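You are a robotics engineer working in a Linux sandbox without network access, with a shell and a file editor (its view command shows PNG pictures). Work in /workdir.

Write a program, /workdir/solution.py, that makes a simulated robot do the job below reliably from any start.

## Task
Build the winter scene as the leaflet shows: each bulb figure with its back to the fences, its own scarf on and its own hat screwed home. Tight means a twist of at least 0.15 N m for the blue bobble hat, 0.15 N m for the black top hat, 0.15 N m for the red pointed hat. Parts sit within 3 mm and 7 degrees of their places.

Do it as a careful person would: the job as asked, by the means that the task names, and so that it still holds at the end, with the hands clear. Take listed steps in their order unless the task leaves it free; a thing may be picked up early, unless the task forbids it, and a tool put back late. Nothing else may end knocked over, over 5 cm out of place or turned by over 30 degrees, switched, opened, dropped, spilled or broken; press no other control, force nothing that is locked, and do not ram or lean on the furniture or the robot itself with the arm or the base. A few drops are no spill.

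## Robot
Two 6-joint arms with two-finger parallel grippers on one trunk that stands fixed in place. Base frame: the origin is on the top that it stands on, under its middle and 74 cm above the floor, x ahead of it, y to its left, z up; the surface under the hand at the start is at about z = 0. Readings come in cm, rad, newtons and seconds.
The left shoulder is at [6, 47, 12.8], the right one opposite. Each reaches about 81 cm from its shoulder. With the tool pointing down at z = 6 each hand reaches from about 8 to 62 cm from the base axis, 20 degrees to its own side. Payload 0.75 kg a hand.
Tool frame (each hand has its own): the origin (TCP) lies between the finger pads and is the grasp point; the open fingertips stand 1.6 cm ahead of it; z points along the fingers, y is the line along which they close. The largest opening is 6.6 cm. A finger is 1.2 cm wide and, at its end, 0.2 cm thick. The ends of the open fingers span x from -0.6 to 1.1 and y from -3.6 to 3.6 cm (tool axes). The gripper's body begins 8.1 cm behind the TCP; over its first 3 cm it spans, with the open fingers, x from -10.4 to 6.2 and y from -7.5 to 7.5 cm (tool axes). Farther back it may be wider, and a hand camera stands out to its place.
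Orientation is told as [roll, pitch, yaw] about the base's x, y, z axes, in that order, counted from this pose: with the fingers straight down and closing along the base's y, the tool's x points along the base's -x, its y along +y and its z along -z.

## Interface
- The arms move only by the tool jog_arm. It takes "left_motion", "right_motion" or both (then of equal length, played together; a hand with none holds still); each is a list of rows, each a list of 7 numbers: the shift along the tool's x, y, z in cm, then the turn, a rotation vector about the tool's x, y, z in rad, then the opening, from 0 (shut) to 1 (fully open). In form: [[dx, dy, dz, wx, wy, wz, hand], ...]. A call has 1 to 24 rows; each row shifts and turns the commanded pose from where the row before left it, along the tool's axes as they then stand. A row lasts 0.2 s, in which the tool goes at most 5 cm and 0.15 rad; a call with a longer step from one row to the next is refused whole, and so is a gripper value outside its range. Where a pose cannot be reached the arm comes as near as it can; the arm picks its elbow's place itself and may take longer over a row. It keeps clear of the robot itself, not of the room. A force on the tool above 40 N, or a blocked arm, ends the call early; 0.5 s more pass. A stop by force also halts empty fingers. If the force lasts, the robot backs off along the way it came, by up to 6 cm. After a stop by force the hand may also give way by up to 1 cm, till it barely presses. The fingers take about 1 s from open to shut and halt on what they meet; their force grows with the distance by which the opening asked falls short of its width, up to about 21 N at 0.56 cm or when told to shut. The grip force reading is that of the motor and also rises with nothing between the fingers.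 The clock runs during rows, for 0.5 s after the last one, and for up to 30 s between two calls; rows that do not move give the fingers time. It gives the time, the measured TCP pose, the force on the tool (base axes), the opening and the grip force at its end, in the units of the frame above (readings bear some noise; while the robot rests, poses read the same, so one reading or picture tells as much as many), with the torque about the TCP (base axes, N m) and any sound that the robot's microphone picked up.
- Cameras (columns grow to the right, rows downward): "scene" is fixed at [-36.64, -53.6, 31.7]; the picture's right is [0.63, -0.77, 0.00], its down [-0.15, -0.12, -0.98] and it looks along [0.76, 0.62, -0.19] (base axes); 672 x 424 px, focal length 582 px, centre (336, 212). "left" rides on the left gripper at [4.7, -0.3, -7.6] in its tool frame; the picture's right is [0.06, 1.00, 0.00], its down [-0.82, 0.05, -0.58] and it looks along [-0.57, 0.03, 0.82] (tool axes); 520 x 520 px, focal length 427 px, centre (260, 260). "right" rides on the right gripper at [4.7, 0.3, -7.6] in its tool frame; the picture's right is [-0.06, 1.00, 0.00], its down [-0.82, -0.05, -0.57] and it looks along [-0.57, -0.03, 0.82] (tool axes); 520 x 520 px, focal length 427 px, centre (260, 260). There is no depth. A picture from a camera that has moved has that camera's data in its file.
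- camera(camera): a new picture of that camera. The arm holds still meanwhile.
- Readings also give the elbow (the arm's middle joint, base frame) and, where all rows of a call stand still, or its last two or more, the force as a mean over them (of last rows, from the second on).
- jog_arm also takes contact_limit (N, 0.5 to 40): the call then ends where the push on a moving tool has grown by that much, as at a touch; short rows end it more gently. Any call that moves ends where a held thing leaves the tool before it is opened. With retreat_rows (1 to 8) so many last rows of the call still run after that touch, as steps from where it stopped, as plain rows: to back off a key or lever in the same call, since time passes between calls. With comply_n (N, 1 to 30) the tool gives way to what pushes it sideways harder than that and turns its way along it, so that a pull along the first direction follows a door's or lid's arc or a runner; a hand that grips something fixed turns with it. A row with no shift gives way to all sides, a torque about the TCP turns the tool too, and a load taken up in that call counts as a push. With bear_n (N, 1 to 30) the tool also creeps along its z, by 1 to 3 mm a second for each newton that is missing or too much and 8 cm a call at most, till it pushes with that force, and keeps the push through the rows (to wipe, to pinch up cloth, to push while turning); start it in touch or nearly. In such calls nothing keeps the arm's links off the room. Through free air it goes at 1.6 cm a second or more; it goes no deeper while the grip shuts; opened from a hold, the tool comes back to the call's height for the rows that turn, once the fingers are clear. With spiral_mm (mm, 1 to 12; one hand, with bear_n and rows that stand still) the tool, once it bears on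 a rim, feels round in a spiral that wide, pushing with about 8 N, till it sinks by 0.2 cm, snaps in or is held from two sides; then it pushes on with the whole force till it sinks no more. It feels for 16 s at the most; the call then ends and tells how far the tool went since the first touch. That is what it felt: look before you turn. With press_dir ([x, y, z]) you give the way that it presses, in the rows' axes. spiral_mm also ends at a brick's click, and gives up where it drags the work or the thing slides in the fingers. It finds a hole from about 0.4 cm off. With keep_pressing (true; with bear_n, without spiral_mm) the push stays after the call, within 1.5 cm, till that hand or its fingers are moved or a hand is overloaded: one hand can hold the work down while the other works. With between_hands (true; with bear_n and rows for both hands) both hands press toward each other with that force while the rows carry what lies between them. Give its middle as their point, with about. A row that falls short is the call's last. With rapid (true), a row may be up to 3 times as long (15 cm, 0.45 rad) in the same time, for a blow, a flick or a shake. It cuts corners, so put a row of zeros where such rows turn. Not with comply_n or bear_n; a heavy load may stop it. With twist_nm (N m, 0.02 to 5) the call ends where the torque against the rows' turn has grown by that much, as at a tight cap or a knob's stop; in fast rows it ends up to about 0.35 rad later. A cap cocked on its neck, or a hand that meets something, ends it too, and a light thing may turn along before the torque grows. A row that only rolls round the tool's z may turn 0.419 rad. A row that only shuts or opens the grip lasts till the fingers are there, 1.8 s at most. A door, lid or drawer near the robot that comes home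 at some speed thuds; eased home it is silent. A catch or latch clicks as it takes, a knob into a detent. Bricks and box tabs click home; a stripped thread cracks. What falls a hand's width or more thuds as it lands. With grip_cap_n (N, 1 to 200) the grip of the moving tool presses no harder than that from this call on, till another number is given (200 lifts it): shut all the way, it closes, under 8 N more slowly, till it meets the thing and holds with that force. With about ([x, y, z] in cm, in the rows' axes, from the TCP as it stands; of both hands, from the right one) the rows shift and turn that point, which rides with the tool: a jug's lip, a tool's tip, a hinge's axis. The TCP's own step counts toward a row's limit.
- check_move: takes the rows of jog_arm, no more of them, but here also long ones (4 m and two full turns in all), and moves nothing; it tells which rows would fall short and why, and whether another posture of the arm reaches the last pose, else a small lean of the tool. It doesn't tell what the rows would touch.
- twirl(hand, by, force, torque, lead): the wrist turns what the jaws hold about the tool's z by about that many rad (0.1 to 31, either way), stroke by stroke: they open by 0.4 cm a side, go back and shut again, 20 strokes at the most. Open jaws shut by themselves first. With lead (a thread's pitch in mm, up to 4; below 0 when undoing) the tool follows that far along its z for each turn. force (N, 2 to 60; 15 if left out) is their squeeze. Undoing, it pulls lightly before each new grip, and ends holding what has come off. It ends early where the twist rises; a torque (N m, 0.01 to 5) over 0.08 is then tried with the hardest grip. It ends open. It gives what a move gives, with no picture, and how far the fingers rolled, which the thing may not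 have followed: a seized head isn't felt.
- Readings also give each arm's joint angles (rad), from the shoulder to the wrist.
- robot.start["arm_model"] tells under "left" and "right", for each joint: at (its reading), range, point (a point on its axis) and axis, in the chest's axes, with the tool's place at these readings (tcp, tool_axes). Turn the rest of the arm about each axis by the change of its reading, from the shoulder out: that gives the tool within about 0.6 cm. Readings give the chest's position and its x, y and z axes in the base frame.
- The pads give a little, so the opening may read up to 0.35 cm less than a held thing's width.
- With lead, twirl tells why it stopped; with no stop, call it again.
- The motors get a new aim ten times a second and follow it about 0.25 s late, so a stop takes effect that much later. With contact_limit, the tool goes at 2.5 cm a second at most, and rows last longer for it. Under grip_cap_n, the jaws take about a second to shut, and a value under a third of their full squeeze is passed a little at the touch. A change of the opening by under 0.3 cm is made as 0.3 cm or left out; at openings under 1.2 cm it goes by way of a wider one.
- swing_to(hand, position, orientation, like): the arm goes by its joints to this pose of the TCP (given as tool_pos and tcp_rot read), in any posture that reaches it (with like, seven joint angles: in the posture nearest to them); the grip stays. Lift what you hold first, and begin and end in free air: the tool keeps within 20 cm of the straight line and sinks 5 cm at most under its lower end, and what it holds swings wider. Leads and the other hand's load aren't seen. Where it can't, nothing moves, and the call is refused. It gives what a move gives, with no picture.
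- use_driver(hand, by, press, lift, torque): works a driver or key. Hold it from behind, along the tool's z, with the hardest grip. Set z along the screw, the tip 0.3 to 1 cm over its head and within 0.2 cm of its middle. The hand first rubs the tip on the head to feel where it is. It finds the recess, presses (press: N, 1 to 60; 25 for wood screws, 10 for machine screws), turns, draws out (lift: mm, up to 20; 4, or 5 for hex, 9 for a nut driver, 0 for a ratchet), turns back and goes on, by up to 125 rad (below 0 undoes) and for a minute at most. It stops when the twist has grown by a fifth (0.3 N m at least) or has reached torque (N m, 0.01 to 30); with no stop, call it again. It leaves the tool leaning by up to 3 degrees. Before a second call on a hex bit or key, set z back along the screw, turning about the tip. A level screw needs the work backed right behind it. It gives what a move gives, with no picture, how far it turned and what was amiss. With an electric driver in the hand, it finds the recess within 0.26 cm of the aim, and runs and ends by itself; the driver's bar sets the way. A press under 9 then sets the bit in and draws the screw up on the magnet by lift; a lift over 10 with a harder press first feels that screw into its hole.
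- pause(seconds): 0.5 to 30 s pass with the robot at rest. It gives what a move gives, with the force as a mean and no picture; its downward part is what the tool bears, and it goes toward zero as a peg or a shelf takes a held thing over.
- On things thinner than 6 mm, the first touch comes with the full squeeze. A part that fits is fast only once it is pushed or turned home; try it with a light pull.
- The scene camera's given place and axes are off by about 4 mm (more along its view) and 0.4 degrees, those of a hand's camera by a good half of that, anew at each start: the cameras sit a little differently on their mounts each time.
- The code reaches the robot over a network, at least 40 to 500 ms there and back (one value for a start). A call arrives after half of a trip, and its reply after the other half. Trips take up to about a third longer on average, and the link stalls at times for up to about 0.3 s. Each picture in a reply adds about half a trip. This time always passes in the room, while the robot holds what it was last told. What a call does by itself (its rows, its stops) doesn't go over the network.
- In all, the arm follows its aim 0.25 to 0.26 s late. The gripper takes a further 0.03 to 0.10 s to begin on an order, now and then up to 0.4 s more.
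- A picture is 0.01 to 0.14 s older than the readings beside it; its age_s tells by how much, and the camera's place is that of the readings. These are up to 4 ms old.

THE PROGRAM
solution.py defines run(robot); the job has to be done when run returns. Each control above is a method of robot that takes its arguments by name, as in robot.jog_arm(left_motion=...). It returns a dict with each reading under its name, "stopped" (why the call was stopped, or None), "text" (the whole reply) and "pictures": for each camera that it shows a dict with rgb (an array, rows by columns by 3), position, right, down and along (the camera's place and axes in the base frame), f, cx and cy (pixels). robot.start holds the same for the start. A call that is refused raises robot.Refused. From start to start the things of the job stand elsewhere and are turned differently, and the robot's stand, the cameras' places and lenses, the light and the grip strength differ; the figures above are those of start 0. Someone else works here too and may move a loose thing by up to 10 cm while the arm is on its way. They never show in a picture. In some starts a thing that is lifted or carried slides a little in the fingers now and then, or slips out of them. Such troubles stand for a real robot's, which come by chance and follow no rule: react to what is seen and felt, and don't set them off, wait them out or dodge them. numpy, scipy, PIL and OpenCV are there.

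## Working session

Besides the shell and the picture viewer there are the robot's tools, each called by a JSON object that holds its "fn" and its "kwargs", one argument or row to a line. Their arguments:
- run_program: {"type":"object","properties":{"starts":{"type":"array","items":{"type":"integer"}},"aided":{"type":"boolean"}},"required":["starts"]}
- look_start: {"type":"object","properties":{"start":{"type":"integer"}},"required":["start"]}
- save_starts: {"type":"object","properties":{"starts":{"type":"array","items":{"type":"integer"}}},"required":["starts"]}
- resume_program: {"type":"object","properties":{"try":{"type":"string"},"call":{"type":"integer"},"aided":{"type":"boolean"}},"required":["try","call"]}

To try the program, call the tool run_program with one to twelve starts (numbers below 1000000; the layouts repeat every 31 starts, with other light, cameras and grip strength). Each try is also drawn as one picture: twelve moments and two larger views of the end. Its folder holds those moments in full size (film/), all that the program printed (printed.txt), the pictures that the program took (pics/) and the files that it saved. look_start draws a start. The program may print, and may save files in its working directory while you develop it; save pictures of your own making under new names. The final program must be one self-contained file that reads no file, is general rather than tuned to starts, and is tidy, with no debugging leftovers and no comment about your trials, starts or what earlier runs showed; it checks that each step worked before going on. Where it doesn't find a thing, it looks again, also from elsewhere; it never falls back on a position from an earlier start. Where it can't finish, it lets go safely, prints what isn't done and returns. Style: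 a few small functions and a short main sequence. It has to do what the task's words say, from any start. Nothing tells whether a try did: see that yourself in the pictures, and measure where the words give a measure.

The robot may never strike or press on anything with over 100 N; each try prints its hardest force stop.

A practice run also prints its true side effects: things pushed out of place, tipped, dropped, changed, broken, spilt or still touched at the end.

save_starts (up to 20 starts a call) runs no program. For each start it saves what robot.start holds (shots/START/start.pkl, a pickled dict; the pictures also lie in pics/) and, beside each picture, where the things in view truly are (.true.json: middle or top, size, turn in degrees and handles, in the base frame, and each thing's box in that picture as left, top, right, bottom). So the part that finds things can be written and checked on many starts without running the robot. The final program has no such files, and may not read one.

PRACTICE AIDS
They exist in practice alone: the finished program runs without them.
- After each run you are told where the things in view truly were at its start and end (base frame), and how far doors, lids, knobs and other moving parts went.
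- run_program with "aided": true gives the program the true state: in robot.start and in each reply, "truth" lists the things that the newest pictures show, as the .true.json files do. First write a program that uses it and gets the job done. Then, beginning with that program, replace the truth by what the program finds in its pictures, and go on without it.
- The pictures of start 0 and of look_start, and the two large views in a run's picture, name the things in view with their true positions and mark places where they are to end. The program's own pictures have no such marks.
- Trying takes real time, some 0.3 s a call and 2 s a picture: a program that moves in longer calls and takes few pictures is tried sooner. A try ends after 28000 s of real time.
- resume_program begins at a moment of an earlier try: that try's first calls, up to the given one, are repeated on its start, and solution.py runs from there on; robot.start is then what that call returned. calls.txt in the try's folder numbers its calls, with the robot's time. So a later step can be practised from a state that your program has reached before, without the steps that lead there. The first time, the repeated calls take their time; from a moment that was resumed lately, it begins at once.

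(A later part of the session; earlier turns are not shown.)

```bash
cd /workdir; cat src/c_models.py src/d_arm.py
```

```text
def finger(side):
    tip = grid((-0.12, 0.82), (0, 0.12), (1.6,))
    root = grid((-3.3, 2.4), (0.3, 2.6), (-4.3, -8))
    return Block(np.r_[tip, root] * [1, side, 1])


FINGERS = [Shape(finger(side), spacing=0.6) for side in (-1, 1)]
HAND = Shape(box(2.8, 7.5, (-10.3, -8)), box((2.8, 6.3), 1.4, (-10, -7.2)), box((-10.6, -2.8), 2.6, (-14, -9.3)),
             box(2.8, 3.2, (-23, -10.3)), spacing=1.2)
LIMB = Shape(Lathe([(0, -3, "black"), (3.8, -2, "black"), (3.8, 32, "black"), (0, 33.5, "black")]), spacing=3)
TRUNK = Shape(Lathe([(0, 0, "mirror"), (6, 0, "mirror"), (6, 12, "blue"), (3, 14, "blue"), (3, 40, "blue"), (0, 40, "blue")]),
              spacing=3)
ARM_BASE = Shape(Lathe([(r, z, "black") for r, z in ((0, 0), (11.5, 0), (11.5, 2), (7, 2), (7, 14), (0, 14))]),
                 box((-19, 0), 6, (0, 7)), spacing=3)


def hand_pieces(tool, width):
    """The hand's shapes with their poses."""
    return [(HAND, tool)] + [(shape, tool @ shift(y=side * width / 2)) for shape, side in zip(FINGERS, (-1, 1))]


def arc(radius, z, first, last, paint, count=6):
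    """A stretch of a ball's profile, between two latitudes in degrees."""
    return [(radius * np.cos(a), z + radius * np.sin(a), paint) for a in np.linspace(first, last, count) * DEG]


FACINGS = np.arange(-180, 180, 2) * DEG


def log_colour(paint):
    darkest, lightest, red, blue, _ = PAINTS[paint]
    return (darkest + lightest) / 2 + np.array([red, 0, blue]) - (red + blue) / 3


def bulb(body, waist, face, *patches):
    """A figure that faces its own -y; its patches of paint are (z, half height, half angle, paint).

    For each patch it has a mark: points all round the figure at that height, the half angle, and the change of colour.
    """
    ball = arc(3.0, 4.4, -60, -7, body, 7)[:-1] + [(2.98, 4.05, waist)] + arc(3.0, 4.4, 7.6, 28, body, 4)
    neck = [(2.18, 6.5, body), (1.92, 7.0, face), (1.52, 8.0, face), (1.33, 8.9, face)]
    cap = [(1.27, 9.3, "mirror"), (1.27, 11.1, "black"), (0.85, 11.38, "black"), (0, 11.48, "black")]
    shape = Shape(Lathe([(0, 1.4, "white"), (1.45, 1.4, "white")] + ball + neck + cap), box(1.35, 1.35, (0, 1.4), "brown", True))
    heights, radii = np.array([(z, r) for r, z, _ in ball + neck + cap]).T
    around = np.arctan2(shape.points[:, 0], -shape.points[:, 1])
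    for z, tall, wide, paint in patches:
        shape.paints[np.hypot((shape.points[:, 2] - z) / tall, around / (wide * DEG)) < 0.9] = PAINT[paint]
        levels = z + tall * np.array([-0.35, 0, 0.35])
        belt = np.stack(np.broadcast_arrays(*np.multiply.outer([np.sin(FACINGS), -np.cos(FACINGS)], np.interp(levels, heights, radii)),
                                            levels), -1)
        shape.marks.append((belt, wide * DEG, log_colour(paint) - log_colour(body if z < 7 else face)))
    return shape


def tree():
    profile = [(0, 0, "brown"), (0.3, 0, "brown"), (0.385, 0.1, "brown"), (0.385, 2.8, "leaf")]
    for r, z in ((1.97, 2.8), (1.97, 3.9), (1.1, 5), (1.55, 5), (1.55, 5.9), (0.75, 7.1), (1.17, 7.1), (1.15, 7.95), (0, 9.8)):
        profile.append((r, z, "leaf"))
    return Shape(Lathe(profile), spacing=0.4)


def fence():
    post = [(r, z, "stick") for r, z in ((0, 0), (0.15, 0), (0.235, 0.1), (0.235, 5.6), (0.15, 5.7), (0, 5.7))]
    picket = np.r_[grid((-0.5, 0.5), (-0.22, 0.22), (1.65, 5.7)), grid((0,), (-0.22, 0.22), (6.4,))]
    rails = [box(3.9, y, z, "stick") for y in ((-0.4, -0.22), (0.22, 0.4)) for z in ((2.2, 3.1), (4.3, 5.2))]
    return Shape(*rails, *(Lathe(post, x) for x in (-3, 3)), *(Block(picket + [x, 0, 0], "stick") for x in (-1.6, 0, 1.6)),
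                 spacing=0.4)


def scarf(paint):
    section = (2.2, 0), (2.7, 0), (2.84, 0.25), (2.84, 0.75), (2.7, 1), (2.2, 1), (2.08, 0.75), (2.08, 0.25), (2.2, 0)
    return Shape(Lathe([(r, z, paint) for r, z in section]), spacing=0.4)


def hat(brim, body, crown):
    inside = [(0, 2.1, body), (1.37, 2.1, body), (1.37, 0.3, brim), (1.5, 0, brim)]
    return Shape(Lathe(inside + [(2.1, 0, brim), (2.1, 0.4, brim)] + crown), spacing=0.4)


def board(*rails):
    return Shape(box(12, 13, (0, 0.8), "wood"), *(box(11, y, (0.8, z), "wood") for y, z in rails), spacing=1.5)


PENGUIN = bulb("black", "black", "black", (4.4, 2.1, 46, "white"), (8.35, 0.95, 49, "white"))
SNOWMAN = bulb("white", "white", "white", *((z, 0.22, 5, "black") for z in (4.05, 5.05, 6.0)), (8.3, 0.2, 11, "brown"))
ELF = bulb("green", "black", "skin", *((z, 0.15, 8, "yellow") for z in (3.95, 4.9, 5.75)), (8.12, 0.2, 11, "red"))
TREE, FENCE = tree(), fence()
BOBBLE_HAT = hat("white", "blue", [(1.7, 0.4, "blue"), (1.7, 2.35, "blue"), (1.5, 2.9, "blue"), (0.9, 3.35, "blue")]
                 + arc(0.55, 4.0, -60, 90, "white"))
TOP_HAT = hat("black", "black", [(1.72, 0.4, "red"), (1.72, 1.1, "black"), (1.72, 3.43, "black"), (0, 3.43, "black")])
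POINTED_HAT = hat("white", "red", [(1.72, 0.4, "red"), (1.72, 2.3, "red")] + arc(0.57, 5.6, -60, 90, "white"))
FIGURE_BOARD = board(((4.5, 9.5), 2.3), ((-3.2, -0.8), 2.3), ((-10.2, -7.8), 2.3))
HAT_BOARD = board(((-7.8, -7.0), 1.5), ((-5.0, -4.2), 1.5))
LEAFLET = Shape(Block(np.r_[grid((-22, 22), (-9.6, 9.6), (0,)), grid((-22, 22), (-2, 2), (26.5,))]), spacing=5)
WALLS = Shape(box((-30, 90), (67, 70), (0, 70)), box((76, 80), 70, (0, 70)), spacing=20)
UNSEEN = Shape(box((15, 70), 70, (0, 13)), box((52, 80), 70, (0, 30)), spacing=20)


# ---------------------------------------------------------------- arm

OPENING = 6.6
FRICTION_LAG = np.array([0.3, 0.55, 0.6, 0.25, 0.25, 0.45]) * DEG
ERROR_SPREAD = np.r_[np.array([0.8, 0.3, 0.35, 3, 1.5, 3.5, 0.17, 0.17, 0.17]) * DEG, 0.17, 0.17, 0.17,
                     0.3 * DEG, 0.3 * DEG, 0.3, 0.3, 0.1]


class Link:
    """The robot, and its newest readings of both arms."""

    def __init__(self, robot):
        self.robot, self.start, self.reply = robot, robot.start, robot.start

    def call(self, control, **arguments):
        self.reply = getattr(self.robot, control)(**arguments)
        return self.reply


class Arm:
    """One arm. Its aim and readings are in the motors' terms; all other poses are true ones, that is, calibrated."""

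    def __init__(self, link, side):
        self.link, self.side = link, side
        self.motors, self.chain = (Chain(link.start["arm_model"][side], np.array(link.start["chest position"]))
                                   for _ in range(2))
        self.mount = self.lens = inv(self.read_pose()) @ camera_pose(link.start["pictures"][side])
        self.errors = np.zeros(len(ERROR_SPREAD))
        self.sag, self.way = np.zeros(6), np.zeros(6)
        self.aim, self.opening = self.read_pose(), min(self.width, OPENING)
        self.load = self.grip = self.table_colour = None
        self.booked = []  # postures that the other arm has to leave room for

    def read(self, name):
        return np.array(self.link.reply[f"{self.side}_{name}"])

    def read_pose(self):
        return pose(Rotation.from_euler("xyz", self.read("tcp_rot")).as_matrix() @ FINGERS_DOWN,
                    self.read("tool_pos"))

    @property
    def width(self):
        return float(self.read("grip_width"))

    @property
    def q(self):
        return self.motors.solve(self.read_pose())

    @property
    def tool(self):
        return self.chain.tool(self.q)

    def assume(self, errors):
        """Takes these joint offsets and errors of the camera's mount and of the arm's stand as true."""
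        self.errors, self.chain.offsets, self.lens = errors, errors[:6], nudged(self.mount, errors[6:12])
        self.chain.stand = nudged(shift(*self.chain.shoulder), np.insert(errors[12:], 2, 0))

    def reach(self, T):
        """Joint angles for a tool pose, or None where the arm does not get there with ease."""
        q = self.chain.solve(T)
        return q if self.chain.slack(q) > 0.03 else None

    def pieces(self, q=None, width=None):
        """The shapes and poses of the hand, the limbs and what the hand holds."""
        elbow, wrist, tool = self.chain.links(self.q if q is None else q)
        limbs = [(LIMB, pose(axes_along(b - a), a)) for a, b in ((self.chain.shoulder, elbow), (elbow, wrist))]
        load = [(self.load.shape, tool @ self.grip)] if self.load else []
        return hand_pieces(tool, self.width if width is None else width) + limbs + load

    def jog(self, steps, **options):
        """Plays steps of the aim (turn, shift); returns whether they all ran as asked."""
        for first in range(0, len(steps), 24):
            part = steps[first:first + 24]
            rows = [[*map(float, s[3:]), *map(float, s[:3]), self.opening / OPENING] for s in part]
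            reply = self.link.call("jog_arm", **{f"{self.side}_motion": rows}, **options)
            for step in part:
                self.aim = nudged(self.aim, step)
            if reply["stopped"] or "out of reach" in reply["text"]:
                self.forget_aim()
                self.check_load()
                return False
        return True

    def check_load(self):
        thing = self.load
        if thing and (self.width < 0.55 * thing.width_in(self.grip) or "left the tool" in (self.link.reply["stopped"] or "")):
            thing.pose, self.load = self.tool @ self.grip, None
            thing.lose()
            raise Trouble(f"the {thing.name} has slipped out of the fingers")

    def forget_aim(self):
        self.aim = self.read_pose()
        self.sag, self.way = np.zeros(6), np.zeros(6)

    def steps_through(self, aims, pace):
        """Row steps that take the aim through these joint angles, none longer than the pace."""
        steps, here = [], self.aim
        start = self.motors.solve(here)
        for end in aims:
            for count in itertools.count(1):
                poses = [here] + [self.motors.tool(start + (end - start) * (k + 1) / count) for k in range(count)]
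                leg = np.array([step_between(a, b) for a, b in zip(poses, poses[1:])])
                if length(leg[:, :3]).max() < 0.145 and length(leg[:, 3:]).max() < pace:
                    break
            steps += list(leg)
            start, here = end, poses[-1]
        return steps

    def aim_for(self, q):
        """The aim that holds the joints at q: it leads by what friction and weight take."""
        return q + self.sag + self.way * FRICTION_LAG

    def follow(self, path, pace=3.5, still=0, **options):
        """Follows a path of joint angles."""
        before, aims = self.q, []
        for q in path:
            moving = np.abs(q - before) > 0.15 * DEG
            self.way = np.where(moving, np.sign(q - before), self.way)
            aims.append(self.aim_for(q))
            before = np.where(moving, q, before)
        return self.jog(self.steps_through(aims, pace) + [np.zeros(6)] * still, **options)

    def learn(self, share=0.7):
        """Notes how far the joints have come to rest from their aim, in free air."""
        self.sag += share * (self.motors.solve(self.aim) - self.aim_for(self.q))

    def relax(self):
        """Brings the aim back to where the arm is, so that it presses on nothing."""
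        self.way = np.zeros(6)
        self.follow([self.q])

    def slide(self, offsets, **options):
        """Shifts the aim, a row for each of these offsets from where it is now; the hand keeps its direction."""
        steps = np.diff([np.zeros(3), *offsets], axis=0) @ self.aim[:3, :3]
        return self.jog([np.r_[0, 0, 0, step] for step in steps], **options)

    def set_opening(self, width, **options):
        self.opening = float(np.clip(width, 0, OPENING))
        self.jog([np.zeros(6)], **options)

    def picture(self):
        shot = self.link.robot.camera(camera=self.side)["pictures"][self.side]
        return View(self, shot)
```

```bash
cd /workdir; cat src/e_view.py src/f_move.py
```

```text
# ---------------------------------------------------------------- pictures

def camera_pose(shot):
    axes = np.array([shot["right"], shot["down"], shot["along"]], float).T
    return pose(Rotation.from_matrix(axes).as_matrix(), shot["position"])


def sample(image, pixels, outside=np.nan):
    """The image's values at pixel positions of any shape."""
    flat = np.clip(pixels.reshape(-1, 2), -9, 9999).astype(np.float32)
    padded = np.pad(flat, ((0, -len(flat) % 1024 or 1024), (0, 0))).reshape(-1, 1024, 2)
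    values = cv2.remap(image, padded, None, cv2.INTER_LINEAR, borderValue=(outside,) * 4)
    return values.reshape((-1,) + image.shape[2:])[:len(flat)].reshape(pixels.shape[:-1] + image.shape[2:])


def hidden(eye, points, pieces, margin=0.0):
    """Which of the points lie behind one of the (shape, pose) pieces."""
    covered = np.zeros(len(points), bool)
    rays, far = unit(eye - points), length(eye - points)
    for shape, T in pieces:
        to_middle = carry(T, shape.middle) - points
        along = (to_middle * rays).sum(1)
        near = (length(to_middle - along[:, None] * rays) < shape.radius + margin) & (along > -shape.radius) & ~covered
        start, way = carry(inv(T), points[near]), rays[near] @ T[:3, :3]
        t = np.maximum(along[near] - shape.radius, 0.4)
        blocked = np.zeros(len(t), bool)
        for _ in range(14 if near.any() else 0):
            gap = shape.distance(start + way * t[:, None]) - margin
            blocked |= (gap < 0.02) & (t < far[near])
            t += np.maximum(gap, 0.25)
        covered[near] = blocked
    return covered


def paint_odds(colours):
    """For colours told as multiples of the table's: from -1 to 1, how much they are each paint and no background."""
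    logs = np.log(colours + 0.1)
    light, tint = logs.mean(-1), logs[..., ::2] - logs[..., 1:2]
    grain = 0.006 / np.exp(light)
    fits = []
    for darkest, lightest, *hue, spread in PAINTS.values():
        depth, way = length(np.array(hue)), unit(np.array(hue))
        wide, long = grain + spread, grain + spread + 0.14 * depth
        miss = (((light - np.clip(light, darkest, lightest)) / 0.15) ** 2 + ((tint @ way - depth) / long) ** 2
                + ((tint * tint).sum(-1) - (tint @ way) ** 2) / wide ** 2)
        fits.append((1 + miss / 8) ** -5.5)
    grounds = [PAINT[name] for name in ("table", "plaque", "wood")]
    rivals = [0.01 + 0.5 * sum(fits[g] for g in grounds if g != k) for k in range(len(fits))]
    return np.array([(fit - rival) / (fit + rival) for fit, rival in zip(fits, rivals)] + [0 * light], np.float32)


class View:
    """A hand camera's picture, with the calibrated pose that it was taken from."""

    def __init__(self, arm, shot):
        self.arm, self.width, self.rgb = arm, arm.width, shot["rgb"]
        self.f, self.centre = shot["f"], np.array([shot["cx"], shot["cy"]]) - 0.5
        self.q = arm.motors.solve(camera_pose(shot) @ inv(arm.mount))
        self.image = cv2.GaussianBlur(self.rgb.astype(np.float32), (0, 0), 0.7)
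        self.brightness, self.known_odds = 4 * np.log(self.image.mean(2) + 20), []
        self.place()
        self.free = self.beside_fingers()

    def place(self):
        self.tool = self.arm.chain.tool(self.q)
        self.pose = self.tool @ self.arm.lens

    def moved(self, change):
        """The same picture, as if all that it shows had been moved along with the camera."""
        view = copy(self)
        view.pose = change @ self.pose
        return view

    @property
    def eye(self):
        return self.pose[:3, 3]

    def pixels(self, points):
        c = (points - self.eye) @ self.pose[:3, :3]
        return self.f * c[..., :2] / np.maximum(c[..., 2:], 0.5) + self.centre

    def beside_fingers(self):
        """A mask that is 1 where the picture shows the room and not this hand's fingers."""
        near = np.zeros(self.rgb.shape[:2], np.uint8)
        for shape, T in hand_pieces(self.tool, self.width)[1:]:
            cv2.fillConvexPoly(near, cv2.convexHull(self.pixels(carry(T, shape.points)).astype(np.int32)), 1)
        dark = cv2.dilate(near, np.ones((31, 31))) & (self.image.max(2) < 0.6 * np.percentile(self.image, 75))
        return 1 - cv2.dilate(dark | cv2.erode(near, np.ones((31, 31))), np.ones((7, 7))).astype(np.float32)

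    @property
    def odds(self):
        """For each paint, at half size: how much the picture looks like it; 0 where it tells nothing."""
        if not self.known_odds:
            small, free = (cv2.resize(m, None, fx=0.5, fy=0.5, interpolation=cv2.INTER_AREA) for m in (self.image, self.free))
            colours = small / self.arm.table_colour
            odds = paint_odds(colours)
            odds[PAINT["white"]][small.min(2) > 238] = odds[PAINT["plaque"]][small.min(2) > 238] = 0.7
            self.known_odds.append(np.pad(odds * free, ((0, 0), (1, 1), (1, 1))))
        return self.known_odds[0]

    def paint(self, index, pixels):
        if index == PAINT["bright"]:
            return sample(self.brightness, pixels, 0)
        return sample(self.odds[index], pixels / 2 + 0.75, 0)

    def cells(self, points):
        """Where the points lie in the flattened maps of the odds."""
        size = len(self.odds[0])
        cells = np.clip(self.pixels(points) / 2 + 1.25, 0, size - 1).astype(np.int32)
        return cells[..., 1] * size + cells[..., 0]

    def unexplained(self, pieces):
        """A map like those of the odds that is 1 where the picture shows the room, and none of these pieces."""
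        mask = np.pad(self.free[::2, ::2], 1)
        for shape, T in pieces:
            points = carry(T, shape.points + 0.15 * shape.normals)
            points = points[(points - self.eye) @ self.pose[:3, 2] > 3]
            if len(points):
                cv2.fillConvexPoly(mask, cv2.convexHull((self.pixels(points) / 2 + 1.25).astype(np.int32)), 0)
        return mask

    def shows(self, points):
        """Which of the points lie in the free part of the picture."""
        return (sample(self.free, self.pixels(points), 0) > 0.5) & ((points - self.eye) @ self.pose[:3, 2] > 5)

    def find_edges(self, points, normals, paints, reach):
        """Looks for each outline point's edge within a reach of pixels.

        Returns how far outward it lies (pixels), the pixels to a cm there, and whether it was looked for and found.
        """
        across = (normals @ self.pose[:3, :3])[:, :2]
        scale = self.f / np.maximum((points - self.eye) @ self.pose[:3, 2], 0.5) / np.maximum(length(across), 0.2)
        s = np.arange(-reach - 2.5, reach + 2.6, 0.5)
        line = self.pixels(points)[:, None] + unit(across)[:, None] * s[:, None]
        colour, free = np.nan_to_num(sample(self.image, line)), sample(self.free, line, 0) > 0.99
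        like = np.zeros(line.shape[:2])
        for index in np.unique(paints):
            like[paints == index] = self.paint(index, line[paints == index])
        contrast = length(colour[:, 2:-6] - colour[:, 6:-2]) * (free[:, :-8] & free[:, 8:])
        score = contrast * np.clip(0.2 + like[:, :-8] - like[:, 8:], 0, 1) * np.exp(-0.5 * (s[4:-4] / reach) ** 2)
        peak = (contrast[:, 1:-1] >= contrast[:, :-2]) & (contrast[:, 1:-1] >= contrast[:, 2:])
        k, i = np.argmax(score[:, 1:-1] * peak, 1) + 1, np.arange(len(points))
        a, b, c = (contrast[i, k + d] for d in (-1, 0, 1))
        offset = s[4:-4][k] + 0.25 * np.clip((a - c) / np.minimum(a - 2 * b + c, -1e-6), -1, 1)
        looked = free[:, len(s) // 2 - 4] & free[:, len(s) // 2 + 4]
        return offset, scale, looked, looked & peak[i, k - 1] & (b > 10) & (score[i, k] > 1.5)


@dataclass
class Fit:
    pose: np.ndarray
    information: np.ndarray
    count: int
    support: float
    likeness: float = 0.0
    face_seen: bool = False

    @property
    def merit(self):
        return self.likeness + self.support * min(1, self.count / 150)

    def good(self, count=30, support=0.55):
        return self.count >= count and self.support >= support


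def doubt(turn, move, tilt=None, height=None):
    """Information matrix of a pose's step for these standard deviations."""
    tilt, height = tilt or turn, height or move
    return np.diag(np.array([tilt, tilt, turn, move, move, height], float) ** -2)


def fit_outline(shape, guess, views, prior, others=(), reaches=(8, 6, 4, 3, 2, 2), start=None, focus=None):
    """The pose near the guess at which the shape's outline lies on the pictures' edges, above all near the focus points."""
    T = guess if start is None else start
    for reach in reaches:
        rows, offsets, places, looked_for = [], [], [], 0
        for view in views:
            points, normals, paints = shape.outline(carry(inv(T), view.eye))
            world, outward = carry(T, points), normals @ T[:3, :3].T
            own = [] if shape is PLAQUE else [(shape, T)]
            shown = ~(hidden(view.eye, world + 0.12 * outward, own) | hidden(view.eye, world, [*others, *view.robot], 0.1))
            offset, scale, looked, found = view.find_edges(world[shown], outward[shown], paints[shown], reach)
            rows.append((np.c_[np.cross(points, normals), normals][shown] * scale[:, None])[found])
            offsets.append(offset[found])
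            places.append(world[shown][found])
            looked_for += looked.sum()
        J, offsets, places = map(np.concatenate, (rows, offsets, places))
        heed = 1 if focus is None else 0.06 + 6 / (1 + (length(places[:, None] - focus).min(1) / 2.4) ** 6)
        step, back = np.zeros(6), step_between(T, guess)
        for soft in np.array([1.0, 0.5, 0.3, 0.25]) * reach:
            weight = heed / (1 + ((offsets - J @ step) / soft) ** 2) ** 2 / (0.3 + 0.2 * reach) ** 2
            information = J.T @ (J * weight[:, None])
            step = np.linalg.solve(information + prior, J.T @ (weight * offsets) + prior @ back)
        T = nudged(T, step)
    count = int((np.abs(offsets - J @ step) < 1.2).sum())
    return Fit(T, information, count, count / max(looked_for, 1))


# ---------------------------------------------------------------- plaque and calibration

def search_plaque(view, near=None, spread=40.0):
    """The plaque's rough pose, from matching its rims against the picture as seen from above."""
    cell, centre = 0.3, np.array([32.0, 5.0]) if near is None else near[:2, 3]
    ticks = np.arange(-spread - 17, spread + 17, cell)
    floor = np.c_[grid(ticks, ticks) + centre, np.full(len(ticks) ** 2, PLAQUE.TOP)]
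    light = np.where(view.free > 0, cv2.GaussianBlur(view.brightness, (0, 0), 1.2), np.nan)
    top = sample(light.astype(np.float32), view.pixels(floor)).reshape(len(ticks), -1)
    slope = np.nan_to_num(np.stack(np.gradient(top), -1))
    slope = cv2.GaussianBlur(slope / (length(slope)[..., None] + 0.12), (0, 0), 0.8).astype(np.float32)
    turns = np.arange(0, 360, 3) * DEG if near is None else heading(near) + np.arange(-12, 13, 2) * DEG
    best = (-np.inf,)
    for turn, scale in itertools.product(turns, (0.95, 1.0, 1.05)):
        template = np.zeros((119, 119, 2), np.float32)
        cells = np.round(scale * PLAQUE.rim @ rot_z(turn).T / cell).astype(int) + 59
        np.add.at(template, (cells[:, 0], cells[:, 1]), -(PLAQUE.outward @ rot_z(turn).T)[:, :2])
        _, score, _, (j, i) = cv2.minMaxLoc(cv2.matchTemplate(slope, template, cv2.TM_CCORR))
        best = max(best, (score, turn, scale, i + 59, j + 59))
    _, turn, scale, i, j = best
    middle = view.eye + (np.array([*(centre + ticks[[i, j]]), PLAQUE.TOP]) - view.eye) / scale
    return pose(rot_z(turn), middle - PLAQUE.TOP * UP)


def sight_plaque(view, near=None, others=()):
    """The plaque as this picture alone has it, looked for ever more widely; None if it is not seen."""
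    loose = doubt(0.1, 2.0)
    for spread in (40,) if near is None else (0, 5, 40):
        guess = search_plaque(view, near if spread < 40 else None, spread) if spread else near
        fit = fit_outline(PLAQUE, guess, [view], loose, others, (9, 7, 5, 4, 3, 2, 2))
        if fit.good(60, 0.75):
            return fit
    return None


def table_colour(views, plaque):
    """The colour of the table round the plaque, in these pictures."""
    around = carry(plaque, np.r_[grid(np.arange(-17, 18, 2), (-10, 10), (0,)), grid((-18, 18), np.arange(-8, 9, 2), (0,))])
    colours = np.concatenate([sample(v.image, v.pixels(around), 0)[sample(v.free, v.pixels(around), 0) > 0.9] for v in views])
    return np.median(colours[np.ptp(colours, axis=1) < 0.25 * colours.max(1)], 0)


def calibrate(arms, sightings, plaque):
    """Fits the arms' errors and the plaque's pose to sightings: (view, plaque in camera axes, information)."""
    noise = np.linalg.inv(doubt(0.02 * DEG, 0.025))
    weights = [np.linalg.cholesky(np.linalg.inv(0.5 * np.linalg.inv(info + doubt(0.1, 2.0)) + noise)).T
               for *_, info in sightings]
    spread = np.tile(ERROR_SPREAD, len(arms))

    def misses(x):
        for arm, errors in zip(arms, np.split(x[3:], len(arms))):
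            arm.assume(errors)
        T = pose(rot_z(x[2]), (x[0], x[1], 0))
        for view, *_ in sightings:
            view.place()
        return np.concatenate([W @ step_between(view.pose @ seen, T) for (view, seen, _), W in zip(sightings, weights)]
                              + [x[3:] / spread])

    start = np.concatenate([plaque[:2, 3], [heading(plaque)]] + [arm.errors for arm in arms])
    x = least_squares(misses, start, x_scale=np.r_[1, 1, 0.03, spread], loss="soft_l1", f_scale=2.5, max_nfev=15).x
    each = length(misses(x)[:6 * len(sightings)].reshape(-1, 6))
    return pose(rot_z(x[2]), (x[0], x[1], 0)), each


# ---------------------------------------------------------------- moving among things

LOOKING_AXES = [hand_axes(*angles) for angles in grid(np.arange(0, 360, 20), np.arange(-75, 76, 15), (-20, 0, 20)) * DEG]


def gap_between(moving, fixed, enough=5.0):
    """The least distance from the moving pieces to the fixed ones, up to what is enough."""
    for shape, T in moving:
        middle = carry(T, shape.middle)
        near = [(s, S) for s, S in fixed if length(carry(S, s.middle) - middle) < s.radius + shape.radius + enough]
        points = carry(T, shape.points) if near else None
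        for other, S in near:
            local = (points - S[:3, 3]) @ S[:3, :3]
            local = local[(np.abs(local - other.middle) < other.half + max(enough, 0)).all(1)]
            enough = min(enough, other.distance(local).min(initial=enough))
    return enough


def lowest(pieces):
    """The height of the pieces' lowest point, leaving out the limbs."""
    return min(T[2, 3] + (shape.points @ T[2, :3]).min() for shape, T in pieces if shape is not LIMB)


def straight(chain, A, B, step=1.0):
    """Joint angles along the straight way between two tool poses."""
    way = step_between(A, B)
    count = 1 + int(max(length(way[3:]) / step, length(way[:3]) / 0.1))
    return [chain.solve(nudged(A, way * (k + 1) / count)) for k in range(count)]


def joint_distance(a, b):
    """About the longest way that a point of the hand travels between two postures."""
    return length((a - b) * [50, 50, 40, 22, 22, 11])


def route(arm, goal, obstacles, margin=2.5, height=11.0):
    """Postures that lead to the goal by free air: clear of the obstacles and well above the table."""
    ends = [arm.q, goal]

    def room_at(q):
        pieces = arm.pieces(q)
        return np.array([gap_between(pieces, obstacles, margin), min(lowest(pieces[:3]), lowest(pieces) + height / 2)])

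    rooms = [room_at(q) for q in ends]

    def free(q):
        """Near its ends the way may be about as tight and as low as they are."""
        near_ends = [room - 0.1 + np.array([0.05, 0.25]) * joint_distance(q, end) for room, end in zip(rooms, ends)]
        return (room_at(q) >= np.min([(margin, height), *near_ends], 0)).all()

    def open_way(a, b):
        shares = np.linspace(0, 1, 2 + int(joint_distance(a, b) / 2.5))[1:]
        return all(free(a + (b - a) * s) for s in np.random.default_rng(0).permutation(shares))

    def stops_near(q):
        """The posture itself, then ever more raised and drawn back ones that can be reached from it."""
        yield q
        T, inward = arm.chain.tool(q), unit(arm.chain.shoulder - arm.chain.tool(q)[:3, 3]) * [1, 1, 0]
        for up, back, tip in ((6, 0, 0), (6, 0, 0.3), (6, 4, 0), (12, 5, 0), (12, 0, 0.5), (12, 12, 0), (20, 10, 0.4),
                              (2, 12, 0), (25, 20, 0.5)):
            stop = arm.chain.solve(pose(rot(tip * np.cross(UP, inward)) @ T[:3, :3], T[:3, 3] + up * UP + back * inward))
            stop = np.clip(q + wrap(stop - q), arm.chain.low + 0.04, arm.chain.high - 0.04)
            if open_way(q, stop):
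                yield stop

    firsts, lasts = [], []
    for first, last in itertools.zip_longest(stops_near(ends[0]), stops_near(goal)):
        known = len(firsts), len(lasts)
        firsts += [] if first is None else [first]
        lasts += [] if last is None else [last]
        for (i, a), (j, b) in itertools.product(enumerate(firsts), enumerate(lasts)):
            if (i >= known[0] or j >= known[1]) and open_way(a, b):
                return [a] * (i > 0) + [b] * (j > 0) + [goal]
    return None


def travel(scene, arm, goal):
    """Takes the arm to a posture by free air; returns whether it got there."""
    stops = route(arm, goal, scene.obstacles(arm))
    if stops is None:
        return False
    arm.booked = []
    if not arm.follow([q for stop in stops for q in (stop, stop, stop)]):
        if scene.link.reply["stopped"]:
            raise Trouble(f"the {arm.side} arm was stopped on its way")
        return False
    arm.learn()
    return True


def park(scene, arm):
    """Draws the arm back to its own side; returns whether it got there."""
    homes = (pose(hand_axes(0, -20 * DEG), (32, side * arm.chain.shoulder[1], z)) for side, z in ((0.95, 30), (0.8, 36)))
    return any(travel(scene, arm, arm.chain.solve(home)) for home in homes)


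def go_to(scene, arm, goal, later=()):
    """Takes the arm to a posture, and the other arm out of its way, also for the postures that come later."""
    mate = scene.other(arm)
    mate.booked = []
    if min(gap_between(arm.pieces(q), mate.pieces(), 4) for q in (goal, *later)) < 4 or not travel(scene, arm, goal):
        if not (park(scene, mate) and travel(scene, arm, goal)):
            raise Trouble(f"the {arm.side} arm finds no way")
    arm.booked = list(later)


def glide(arm, T, pace=1.0, **options):
    """Moves the tool in a straight line."""
    return arm.follow(straight(arm.chain, arm.tool, T, pace), 1.5 * pace, **options)


def viewpoints(arm, target, distance):
    """Postures, with the camera's place, that have the target just clear of the fingertips."""
    sight = carry(arm.lens, distance * unit(np.array([0, -0.22, 1.0])))
    tools = np.array([pose(R, target - R @ sight) for R in LOOKING_AXES])
    postures = arm.chain.solve(tools)
    within = arm.chain.slack(postures) > 0.06
    return zip(postures[within], (tools @ arm.lens)[within, :3, 3])


def look(scene, arm, points, distances=(30,), slope=60 * DEG, earlier=(), without=(), floor=11.0):
    """Takes a picture of the points from a clear place, looking down at about the slope and unlike the earlier views."""
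    points = np.atleast_2d(points)
    target, obstacles, options, here = points.mean(0), scene.obstacles(arm), [], arm.q
    screens = scene.screens(arm, without)
    if arm.opening < OPENING:
        arm.set_opening(OPENING)
    for rank, distance in enumerate(distances):
        for q, eye in viewpoints(arm, target, distance):
            way = unit(eye - target)
            alike = sum(np.exp(-(length(way - unit(view.eye - target)) / 0.8) ** 2) for view in earlier)
            cost = 2 * (np.arcsin(way[2]) - slope) ** 2 + 3 * alike + 0.15 * rank + joint_distance(q, here) / 300
            options.append((cost, q, eye))
    good = []
    for cost, q, eye in sorted(options, key=lambda option: option[0]):
        if len(good) > 3 and cost > good[3][0]:
            break
        if lowest(arm.pieces(q)) > floor and gap_between(arm.pieces(q), obstacles, 2.5) >= 2.5:
            covered = hidden(eye, points, screens).mean()
            good = sorted(good + [(cost + 3 * covered, q)] * int(covered < 0.8), key=lambda option: option[0])
    for _, q in good[:8]:
        if travel(scene, arm, q):
            return scene.picture(arm)
    return None
```

```bash
cd /workdir; cat src/g_find.py src/h_job.py
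```

```text
# ---------------------------------------------------------------- finding things

RANDOM = np.random.default_rng(1)


def likeness(shape, poses, views, count=100, edge=1.0):
    """For each pose, up to 1: how well the shape's paints fill its outline in the views, and end there.

    Each view comes with a mask of what counts in it.
    """
    points, paints = (column[:, :1 + (edge > 0), :count] for column in shape.looks)
    R, p = poses[:, :3, :3], poses[:, :3, 3]
    middles, total, seen = R @ shape.middle + p, np.zeros(len(poses)), np.zeros(len(poses))
    for view, mask in views:
        k = np.flatnonzero(view.shows(middles) & (length(middles - view.eye) < 50 + shape.radius))
        side = (np.einsum("hi,hij->hj", view.eye - middles[k], R[k]) @ SIDES.T).argmax(1)
        cells = view.cells(points[side] @ R[k, None].swapaxes(2, 3) + p[k, None, None])
        counts = mask.take(cells)
        odds = view.odds.take(cells + paints[side] * mask.size)
        inside, beside = (odds[:, 0] * counts[:, 0]).mean(1), (np.maximum(odds[:, -1], 0) * counts[:, -1]).sum(1)
        share = counts[:, 0].mean(1)
        total[k] += np.maximum(inside - edge * share * (beside + 2) / (counts[:, -1].sum(1) + 4), -0.3)
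        seen[k] += share
    return total / (seen + 1.2)


def jostled(poses, shape, spread):
    """The poses, each tilted, turned and moved at random about the shape's middle."""
    steps = RANDOM.normal(size=(len(poses), 6)) * spread
    moved = poses.copy()
    moved[:, :3, :3] = Rotation.from_rotvec(steps[:, :3]).as_matrix() @ poses[:, :3, :3]
    moved[:, :3, 3] += steps[:, 3:] + (poses - moved)[:, :3, :3] @ shape.middle
    return moved


def climb(shape, poses, views, spread, tries, count):
    """Each pose replaced by the likeliest of some near it; best first, with their likenesses."""
    around = np.array([poses] + [jostled(poses, shape, spread) for _ in range(tries)])
    scores = likeness(shape, around.reshape(-1, 4, 4), views, count).reshape(tries + 1, -1)
    order = np.argsort(-scores.max(0))
    return around[scores.argmax(0)[order], order], scores.max(0)[order]


def distinct(shape, poses, count, apart):
    """The first poses that differ from one another in place or in the way that they point."""
    marks = np.c_[poses[:, :3, :3] @ shape.middle + poses[:, :3, 3], 2 * apart * poses[:, :3, 2]]
    return poses[np.sort(np.unique(np.round(marks / apart), axis=0, return_index=True)[1])[:count]]


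def scattered(shape, poses, count):
    """The first poses, of which only a small share may come from any one part of the table."""
    parts = np.round((poses[:, :2, :3] @ shape.middle + poses[:, :2, 3]) / 7) @ [1, 100]
    order = np.argsort(parts, kind="stable")
    rank = np.arange(len(order)) - np.searchsorted(parts[order], parts[order])
    return poses[np.sort(order[rank < 2 + count // 12])[:count]]


def search(shape, rests, views, spots, spread):
    """Likely poses of a shape, best first: each way to rest is tried at each spot."""
    poses = np.repeat(rests, len(spots), 0)
    poses[:, :3, 3] += np.tile(spots, (len(rests), 1))
    scores = np.concatenate([likeness(shape, some, views, 10, 0) for some in np.array_split(poses, 1 + len(poses) // 9000)])
    poses = poses[np.argsort(-scores)[:60000]]
    for kept, tries, count, size in ((3000, 1, 20, 1), (500, 6, 30, 1), (150, 10, 50, 0.8), (50, 16, 100, 0.6),
                                     (20, 30, 100, 0.4), (14, 30, 100, 0.3), (12, 30, 100, 0.2)):
        poses = scattered(shape, distinct(shape, poses, None, 2 * spread[3] / size ** 0.5), kept)
        poses, _ = climb(shape, poses, views, size * spread, tries, count)
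    return poses


def resting(shape, tilts, turns, rolls=(0,)):
    """Poses of the shape at these angles in degrees, with its middle over the origin and its lowest point at z = 0."""
    poses = []
    for turn, tilt, roll in grid(turns, tilts, rolls) * DEG:
        R = rot_z(turn) @ rot_x(tilt) @ rot_z(roll)
        poses.append(pose(R, [*-(R @ shape.middle)[:2], -(shape.points @ R[2]).min()]))
    return poses


def face_scores(shape, T, views, others):
    """For each of the FACINGS: how plainly the pictures show a figure's marks there, set off from what lies beside them."""
    scores, apart = np.zeros(len(FACINGS)), wrap(FACINGS - FACINGS[:, None])
    for view, (belt, wide, change) in itertools.product(views, shape.marks):
        points = carry(T, belt.reshape(-1, 3))
        outward = unit(points - carry(T, (0, 0, 4.4 if belt[0, 1, 2] < 7 else 7.8)))
        weight = np.clip(3 * (unit(view.eye - points) * outward).sum(1) - 0.6, 0, 1) * view.shows(points)
        weight[weight > 0] *= ~hidden(view.eye, points[weight > 0], [(shape, T), *others, *view.robot], 0.1)
        tone = np.log(sample(view.image, view.pixels(points), 0) + 10) @ change / (change @ change)
        inner, outer = min(2 * wide, 0.25), 0.2
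        windows = np.array([[np.abs(side * apart - wide + inner / 2 + 0.01) < inner / 2,
                             np.abs(side * apart - wide - outer / 2 - 0.02) < outer / 2] for side in (-1, 1)])
        seen, sums = (windows @ v.reshape(-1, 3).mean(1) / windows.sum(-1) for v in (weight, weight * tone))
        tones = np.where(seen > 0.2, sums / (seen + 1e-9), np.nan)
        steps = (np.minimum if wide < 0.3 else np.fmin)(*(tones[:, 0] - tones[:, 1]))
        scores += np.nan_to_num(seen.min(1).mean(0) * np.clip(steps, -0.1, 1))
    return scores


def resting_fit(shape, T, masked, others):
    """The fit of a thing that rests near this pose; one that is nearly upright is taken to be quite so."""
    views = [view for view, _ in masked if view.shows(carry(T, shape.middle)[None])[0]]
    views = sorted(views, key=lambda view: length(view.eye - T[:3, 3]))[:5]
    if not views:
        return Fit(T, np.zeros((6, 6)), 0, 0)
    fit = fit_outline(shape, T, views, doubt(0.2, 0.5), others, (8, 6, 4, 3, 2))
    T, tilt = fit.pose, 0.05
    if lean(T) < 5 * DEG:
        T, tilt = pose(rot_z(heading(T)), carry(T, shape.middle)) @ shift(*-shape.middle), 1e-4
    scores = face_scores(shape, T, views, others)
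    facing = FACINGS[scores.argmax()]
    face_seen = scores.max() - scores[np.abs(wrap(FACINGS - facing)) > 35 * DEG].max() > 0.4
    fit = fit_outline(shape, T @ pose(rot_z(facing * face_seen)), views, doubt(0.07, 0.2, tilt), others, (4, 3, 2, 2))
    fit.face_seen = face_seen
    fit.likeness = likeness(shape, fit.pose[None], masked)[0]
    return fit


def find(thing, views, others, near=None, reach=15.0):
    """The fit of a thing at its likeliest pose on the table; the other pieces are known to be something else."""
    shape, step = thing.shape, 1.4 if near is None else 0.8
    spots = grid(np.arange(8, 70, step), np.arange(-54, 62, step), (0.2, 1.1))
    if near is not None:
        spots = spots[length(spots[:, :2] - near[:2]) < reach]
    rolls = thing.turns[:2 if shape.marks else 1]
    rests = resting(shape, (0,), thing.turns) + resting(shape, thing.tilts, range(0, 360, 30), rolls)
    masks = [(shape, T) for shape, T in others if shape not in (PLAQUE, FIGURE_BOARD, HAT_BOARD)]
    masked = [(view, view.unexplained(masks + view.robot)) for view in views]
    poses = search(shape, rests, masked, spots, np.array([0.08, 0.08, 0.15, 0.4, 0.4, 0.4]) * (step / 1.4) ** 0.5)
    return max((resting_fit(shape, T, masked, others) for T in distinct(shape, poses, 6, 1.2)), key=lambda fit: fit.merit)


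def poses_near(shape, guess, masked, turn, move):
    """The guess, and the likeliest poses that are about this far from it."""
    spread = np.array([turn, turn, turn / 2, move, move, move])
    poses = np.r_[[guess], jostled(np.array([guess] * 7), shape, spread)]
    for size in (0.7, 0.5, 0.35, 0.2):
        poses, _ = climb(shape, poses, masked, size * spread, 20, 100)
    return [guess, *distinct(shape, poses, 2, 1)]


def masks_for(thing, T, views, others):
    """The views, each with a mask that leaves out the robot and the things that stand in front of this one."""
    def in_front(view):
        far = length(view.eye - carry(T, thing.shape.middle))
        return [(shape, S) for shape, S in others if shape.radius < 10 and length((S - T)[:2, 3]) > 2
                and length(view.eye - carry(S, shape.middle)) < far]

    return [(view, view.unexplained(in_front(view) + view.robot[1:3])) for view in views]


def find_near(thing, views, others):
    """The fit of a thing that rests about where it is thought to be."""
    masked = masks_for(thing, thing.pose, views, others)
    poses = poses_near(thing.shape, thing.pose, masked, 0.1, 0.5)
    if thing.shape is FENCE:
        poses += [poses[1] @ shift(x=picket) for picket in (-1.6, 1.6)]
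    return max((resting_fit(thing.shape, T, masked, others) for T in poses), key=lambda fit: fit.merit)


class Ground:
    """The table from above, in cells of 1 cm: where it looks bare and where it looks like wood."""
    CORNER, SIZE = np.array([6, -58]), (78, 124)

    def __init__(self, views):
        self.bare, self.wood = self.looks(views, "table", 0), self.looks(views, "wood", 0.8)
        self.room = cv2.distanceTransform((cv2.blur(self.bare, (2, 2)) > 0.1).astype(np.uint8), cv2.DIST_L2, 0)

    def looks(self, views, paint, height):
        cells = grid(*map(np.arange, self.SIZE), (height,)) + [*self.CORNER, 0]
        total, count = np.zeros((2, len(cells)), np.float32)
        for view in views:
            k = np.flatnonzero(view.shows(cells) & (length(cells - view.eye) < 60))
            k = k[~hidden(view.eye, cells[k], view.robot)]
            total[k] += view.paint(PAINT[paint], view.pixels(cells[k]))
            count[k] += 1
        return (total / np.maximum(count, 1)).reshape(self.SIZE)

    def find_patch(self, image, half, turns):
        """The pose of the rectangle that best covers a patch of the image, which is then wiped from it."""
        best = (-np.inf,)
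        for turn in np.array(turns) * DEG:
            outside = (np.abs(grid(*[np.arange(-30, 31)] * 2) @ rot_z(turn)[:2, :2]) - half).max(1).reshape(61, 61)
            template = (np.clip(-2 * outside, -1, 1) * (outside < 3)).astype(np.float32)
            _, score, _, (j, i) = cv2.minMaxLoc(cv2.filter2D(image, -1, template, borderType=cv2.BORDER_CONSTANT))
            best = max(best, (score, turn, i, j))
        T = pose(rot_z(best[1]), (*(self.CORNER + best[2:]), 0))
        self.wipe(image, T, half)
        return T

    def wipe(self, image, T, half):
        corners = carry(T, grid((-1, 1), (-1, 1), (0,)) * [*half, 0])[:, :2] - self.CORNER
        cv2.fillConvexPoly(image, cv2.convexHull(np.round(corners[:, ::-1]).astype(np.int32)), 0)

    def furniture(self, views, plaque):
        """The two boards, told apart by the edges of their rails, and the leaflet."""
        def best_fit(shape, T):
            near = sorted(views, key=lambda view: length(view.eye + 30 * view.pose[:3, 2] - T[:3, 3]))[:8]
            return max((fit_outline(shape, T @ pose(rot_z(k * np.pi / 2)), near, doubt(0.05, 1, 0.001, 0.02), (), (9, 6, 4, 2))
                        for k in range(4)), key=lambda fit: fit.support)

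        wood, covered = np.maximum(self.wood, 0) - np.maximum(self.bare, 0), np.maximum(0.1 - self.bare, 0)
        patches = [self.find_patch(wood, (12, 13), range(0, 180, 2)) for _ in range(2)]
        pairs = [[(shape, best_fit(shape, T)) for shape, T in zip((FIGURE_BOARD, HAT_BOARD), order)]
                 for order in (patches, patches[::-1])]
        boards = [(shape, fit.pose) for shape, fit in max(pairs, key=lambda pair: sum(fit.support for _, fit in pair))]
        for shape, T in boards + [(PLAQUE, plaque)]:
            self.wipe(covered, T, shape.half[:2] + 1)
        return boards + [(LEAFLET, self.find_patch(covered.clip(0, 0.2), LEAFLET.half[:2], range(60, 121, 3)))]

    def free_spots(self, radius):
        """Points on bare table with this much room around them."""
        return np.c_[np.argwhere(self.room > radius) + self.CORNER, np.zeros((self.room > radius).sum())]


# ---------------------------------------------------------------- the job

ANY_TURN = tuple(range(0, 360, 15))
PAD = 0.8  # how far ahead of the TCP the fingers pinch


@dataclass(eq=False)
class Thing:
    """A part of the scene. Its angles are in degrees."""
    name: str
    shape: Shape
    base: "Thing" = None  # what it goes into or onto
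    spot: tuple = (0, 0, 0)  # where it is put, in the base's frame
    fits: tuple = ANY_TURN  # the turns that it may have there
    depth: float = 1.1  # how far it goes down into or over its base
    thread: float = 0.0  # how much farther it is screwed
    tips: tuple = ((0, 0, 0.3),)  # the points that meet the base first
    pinches: tuple = ()  # where the fingers may take it, best first: x, y, z and its width there
    stands: bool = True  # whether it can be stood on the table
    turns: tuple = (0,)  # turns that look different
    tilts: tuple = ()  # tilts at which it may lie about
    pose: np.ndarray = None
    last_seen: np.ndarray = None
    placed: bool = False
    tight: bool = False

    @property
    def middle(self):
        return carry(self.pose, self.shape.middle)

    @property
    def snug(self):
        """Whether it goes into a close hole, rather than loosely over a figure."""
        return self.base.shape is PLAQUE

    @property
    def done(self):
        return self.placed and (self.tight or not self.thread)

    def alike(self, T):
        """The poses that are as good as this one."""
        return [T @ pose(rot_z(turn * DEG)) for turn in self.fits]

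    def places(self):
        return self.alike(self.base.pose @ shift(*self.spot))

    def width_in(self, grip):
        pad = carry(inv(grip), PAD * UP)
        return min(self.pinches, key=lambda pinch: length(pinch[:3] - pad))[3]

    def jaws_for(self, grip):
        return min(self.width_in(grip) + 1.8, OPENING)

    def in_place(self):
        """Whether it sits in its place, as nearly as pictures can tell."""
        if self.base.pose is None or not self.base.placed:
            return False
        off = min((inv(place) @ self.pose for place in self.places()), key=lambda T: abs(heading(T)))
        aside, above = length(carry(off, self.shape.middle)[:2]), off[2, 3]
        return bool(aside < 0.5 and -0.45 - self.thread < above < 0.45 and lean(off) < 6 * DEG and abs(heading(off)) < 30 * DEG)

    def lose(self):
        """Notes that it is no longer where it was."""
        self.last_seen, self.pose, self.placed, self.tight = self.last_seen if self.pose is None else self.middle, None, False, False


def leaflet_steps(plaque):
    """The parts, step by step as the leaflet has them; the figures face the plaque's -y, away from the fences."""
    figures = [Thing(name, shape, plaque, (*pocket, 0.7), (0,), pinches=((0, 0, 10.2, 2.5),), turns=(0, 180, 90, 270), tilts=(104,))
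               for name, shape, pocket in zip(("penguin", "snowman", "elf"), (PENGUIN, SNOWMAN, ELF), PLAQUE.POCKETS)]
    scarves = [Thing(f"{paint} scarf", scarf(paint), figure, (0, 0, 6.2), depth=5.3, pinches=((0, 0, 0.75, 5.55), (0, 0, 1.05, 5.55)))
               for paint, figure in zip(("yellow", "red", "purple"), figures)]
    hats = [Thing(f"{name} hat", shape, figure, (0, 0, 10.08), depth=1.4, thread=0.72, pinches=((0, 0, 1.6, 3.35),), tilts=(tilt,))
            for name, shape, tilt, figure in zip(("bobble", "top", "pointed"), (BOBBLE_HAT, TOP_HAT, POINTED_HAT),
                                                 (100, 97, 108), figures)]
    sides = (("left", -1), ("right", 1))
    rails = ((0, 0, 5.15, 0.72), *((x, 0, 4.95, 0.72) for x in (-1.4, 1.4, -3.1, 3.1)))
    fences = [Thing(f"{name} fence", FENCE, plaque, (4.7 * side, 5, 0.7), (0, 180), tips=((-3, 0, 0.3), (3, 0, 0.3)),
                    pinches=rails, stands=False, turns=ANY_TURN[:12], tilts=(90,)) for name, side in sides]
    trees = [Thing(f"{name} tree", TREE, plaque, (12.5 * side, 4, 0.7), pinches=((0, 0, 7.7, 2.25), (0, 0, 3.45, 3.85)),
                   stands=False, tilts=(75, 102)) for name, side in sides]
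    return [figures, scarves, hats, fences, trees]


class Scene:
    """What is known of the arms and of the things on the table."""

    def __init__(self, robot):
        self.link = Link(robot)
        self.arms = [Arm(self.link, side) for side in ("left", "right")]
        self.plaque = Thing("plaque", PLAQUE, fits=(0,), pinches=((0, -5.62, 1.85, 2.7),), placed=True)
        self.steps = leaflet_steps(self.plaque)
        self.things = [thing for step in self.steps for thing in step]
        self.room = [(shape, np.eye(4)) for shape in (TRUNK, WALLS)]
        self.furniture, self.ground = [(UNSEEN, np.eye(4))], None

    def other(self, arm):
        return self.arms[arm is self.arms[0]]

    def riders(self, base):
        return [thing for thing in self.things if thing.base is base and thing.placed]

    def move_base(self, base, T):
        """Notes a thing's new pose; what sits on it has gone along."""
        for rider in self.riders(base):
            self.move_base(rider, T @ inv(base.pose) @ rider.pose)
        base.pose = T

    def pieces(self, without=()):
        """The shapes and poses of what stands on the table."""
        left_out = [*without, *(arm.load for arm in self.arms)]
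        return self.furniture + [(t.shape, t.pose) for t in (self.plaque, *self.things) if t.pose is not None and t not in left_out]

    def obstacles(self, arm):
        mate = self.other(arm)
        return self.room + self.pieces() + [piece for q in (mate.q, *mate.booked) for piece in mate.pieces(q)]

    def screens(self, arm, without=()):
        """What may hide things from this arm's camera."""
        mate = self.other(arm)
        return [p for p in self.pieces(without) if p[0] is not UNSEEN] + mate.pieces()[:5 if mate.load in without else None]

    def picture(self, arm):
        view = arm.picture()
        bases = [(ARM_BASE, shift(*a.chain.shoulder[:2])) for a in self.arms]
        view.robot = self.other(arm).pieces()[:5] + arm.pieces()[3:5] + bases
        view.tools = {a: a.tool for a in self.arms}
        return view
```

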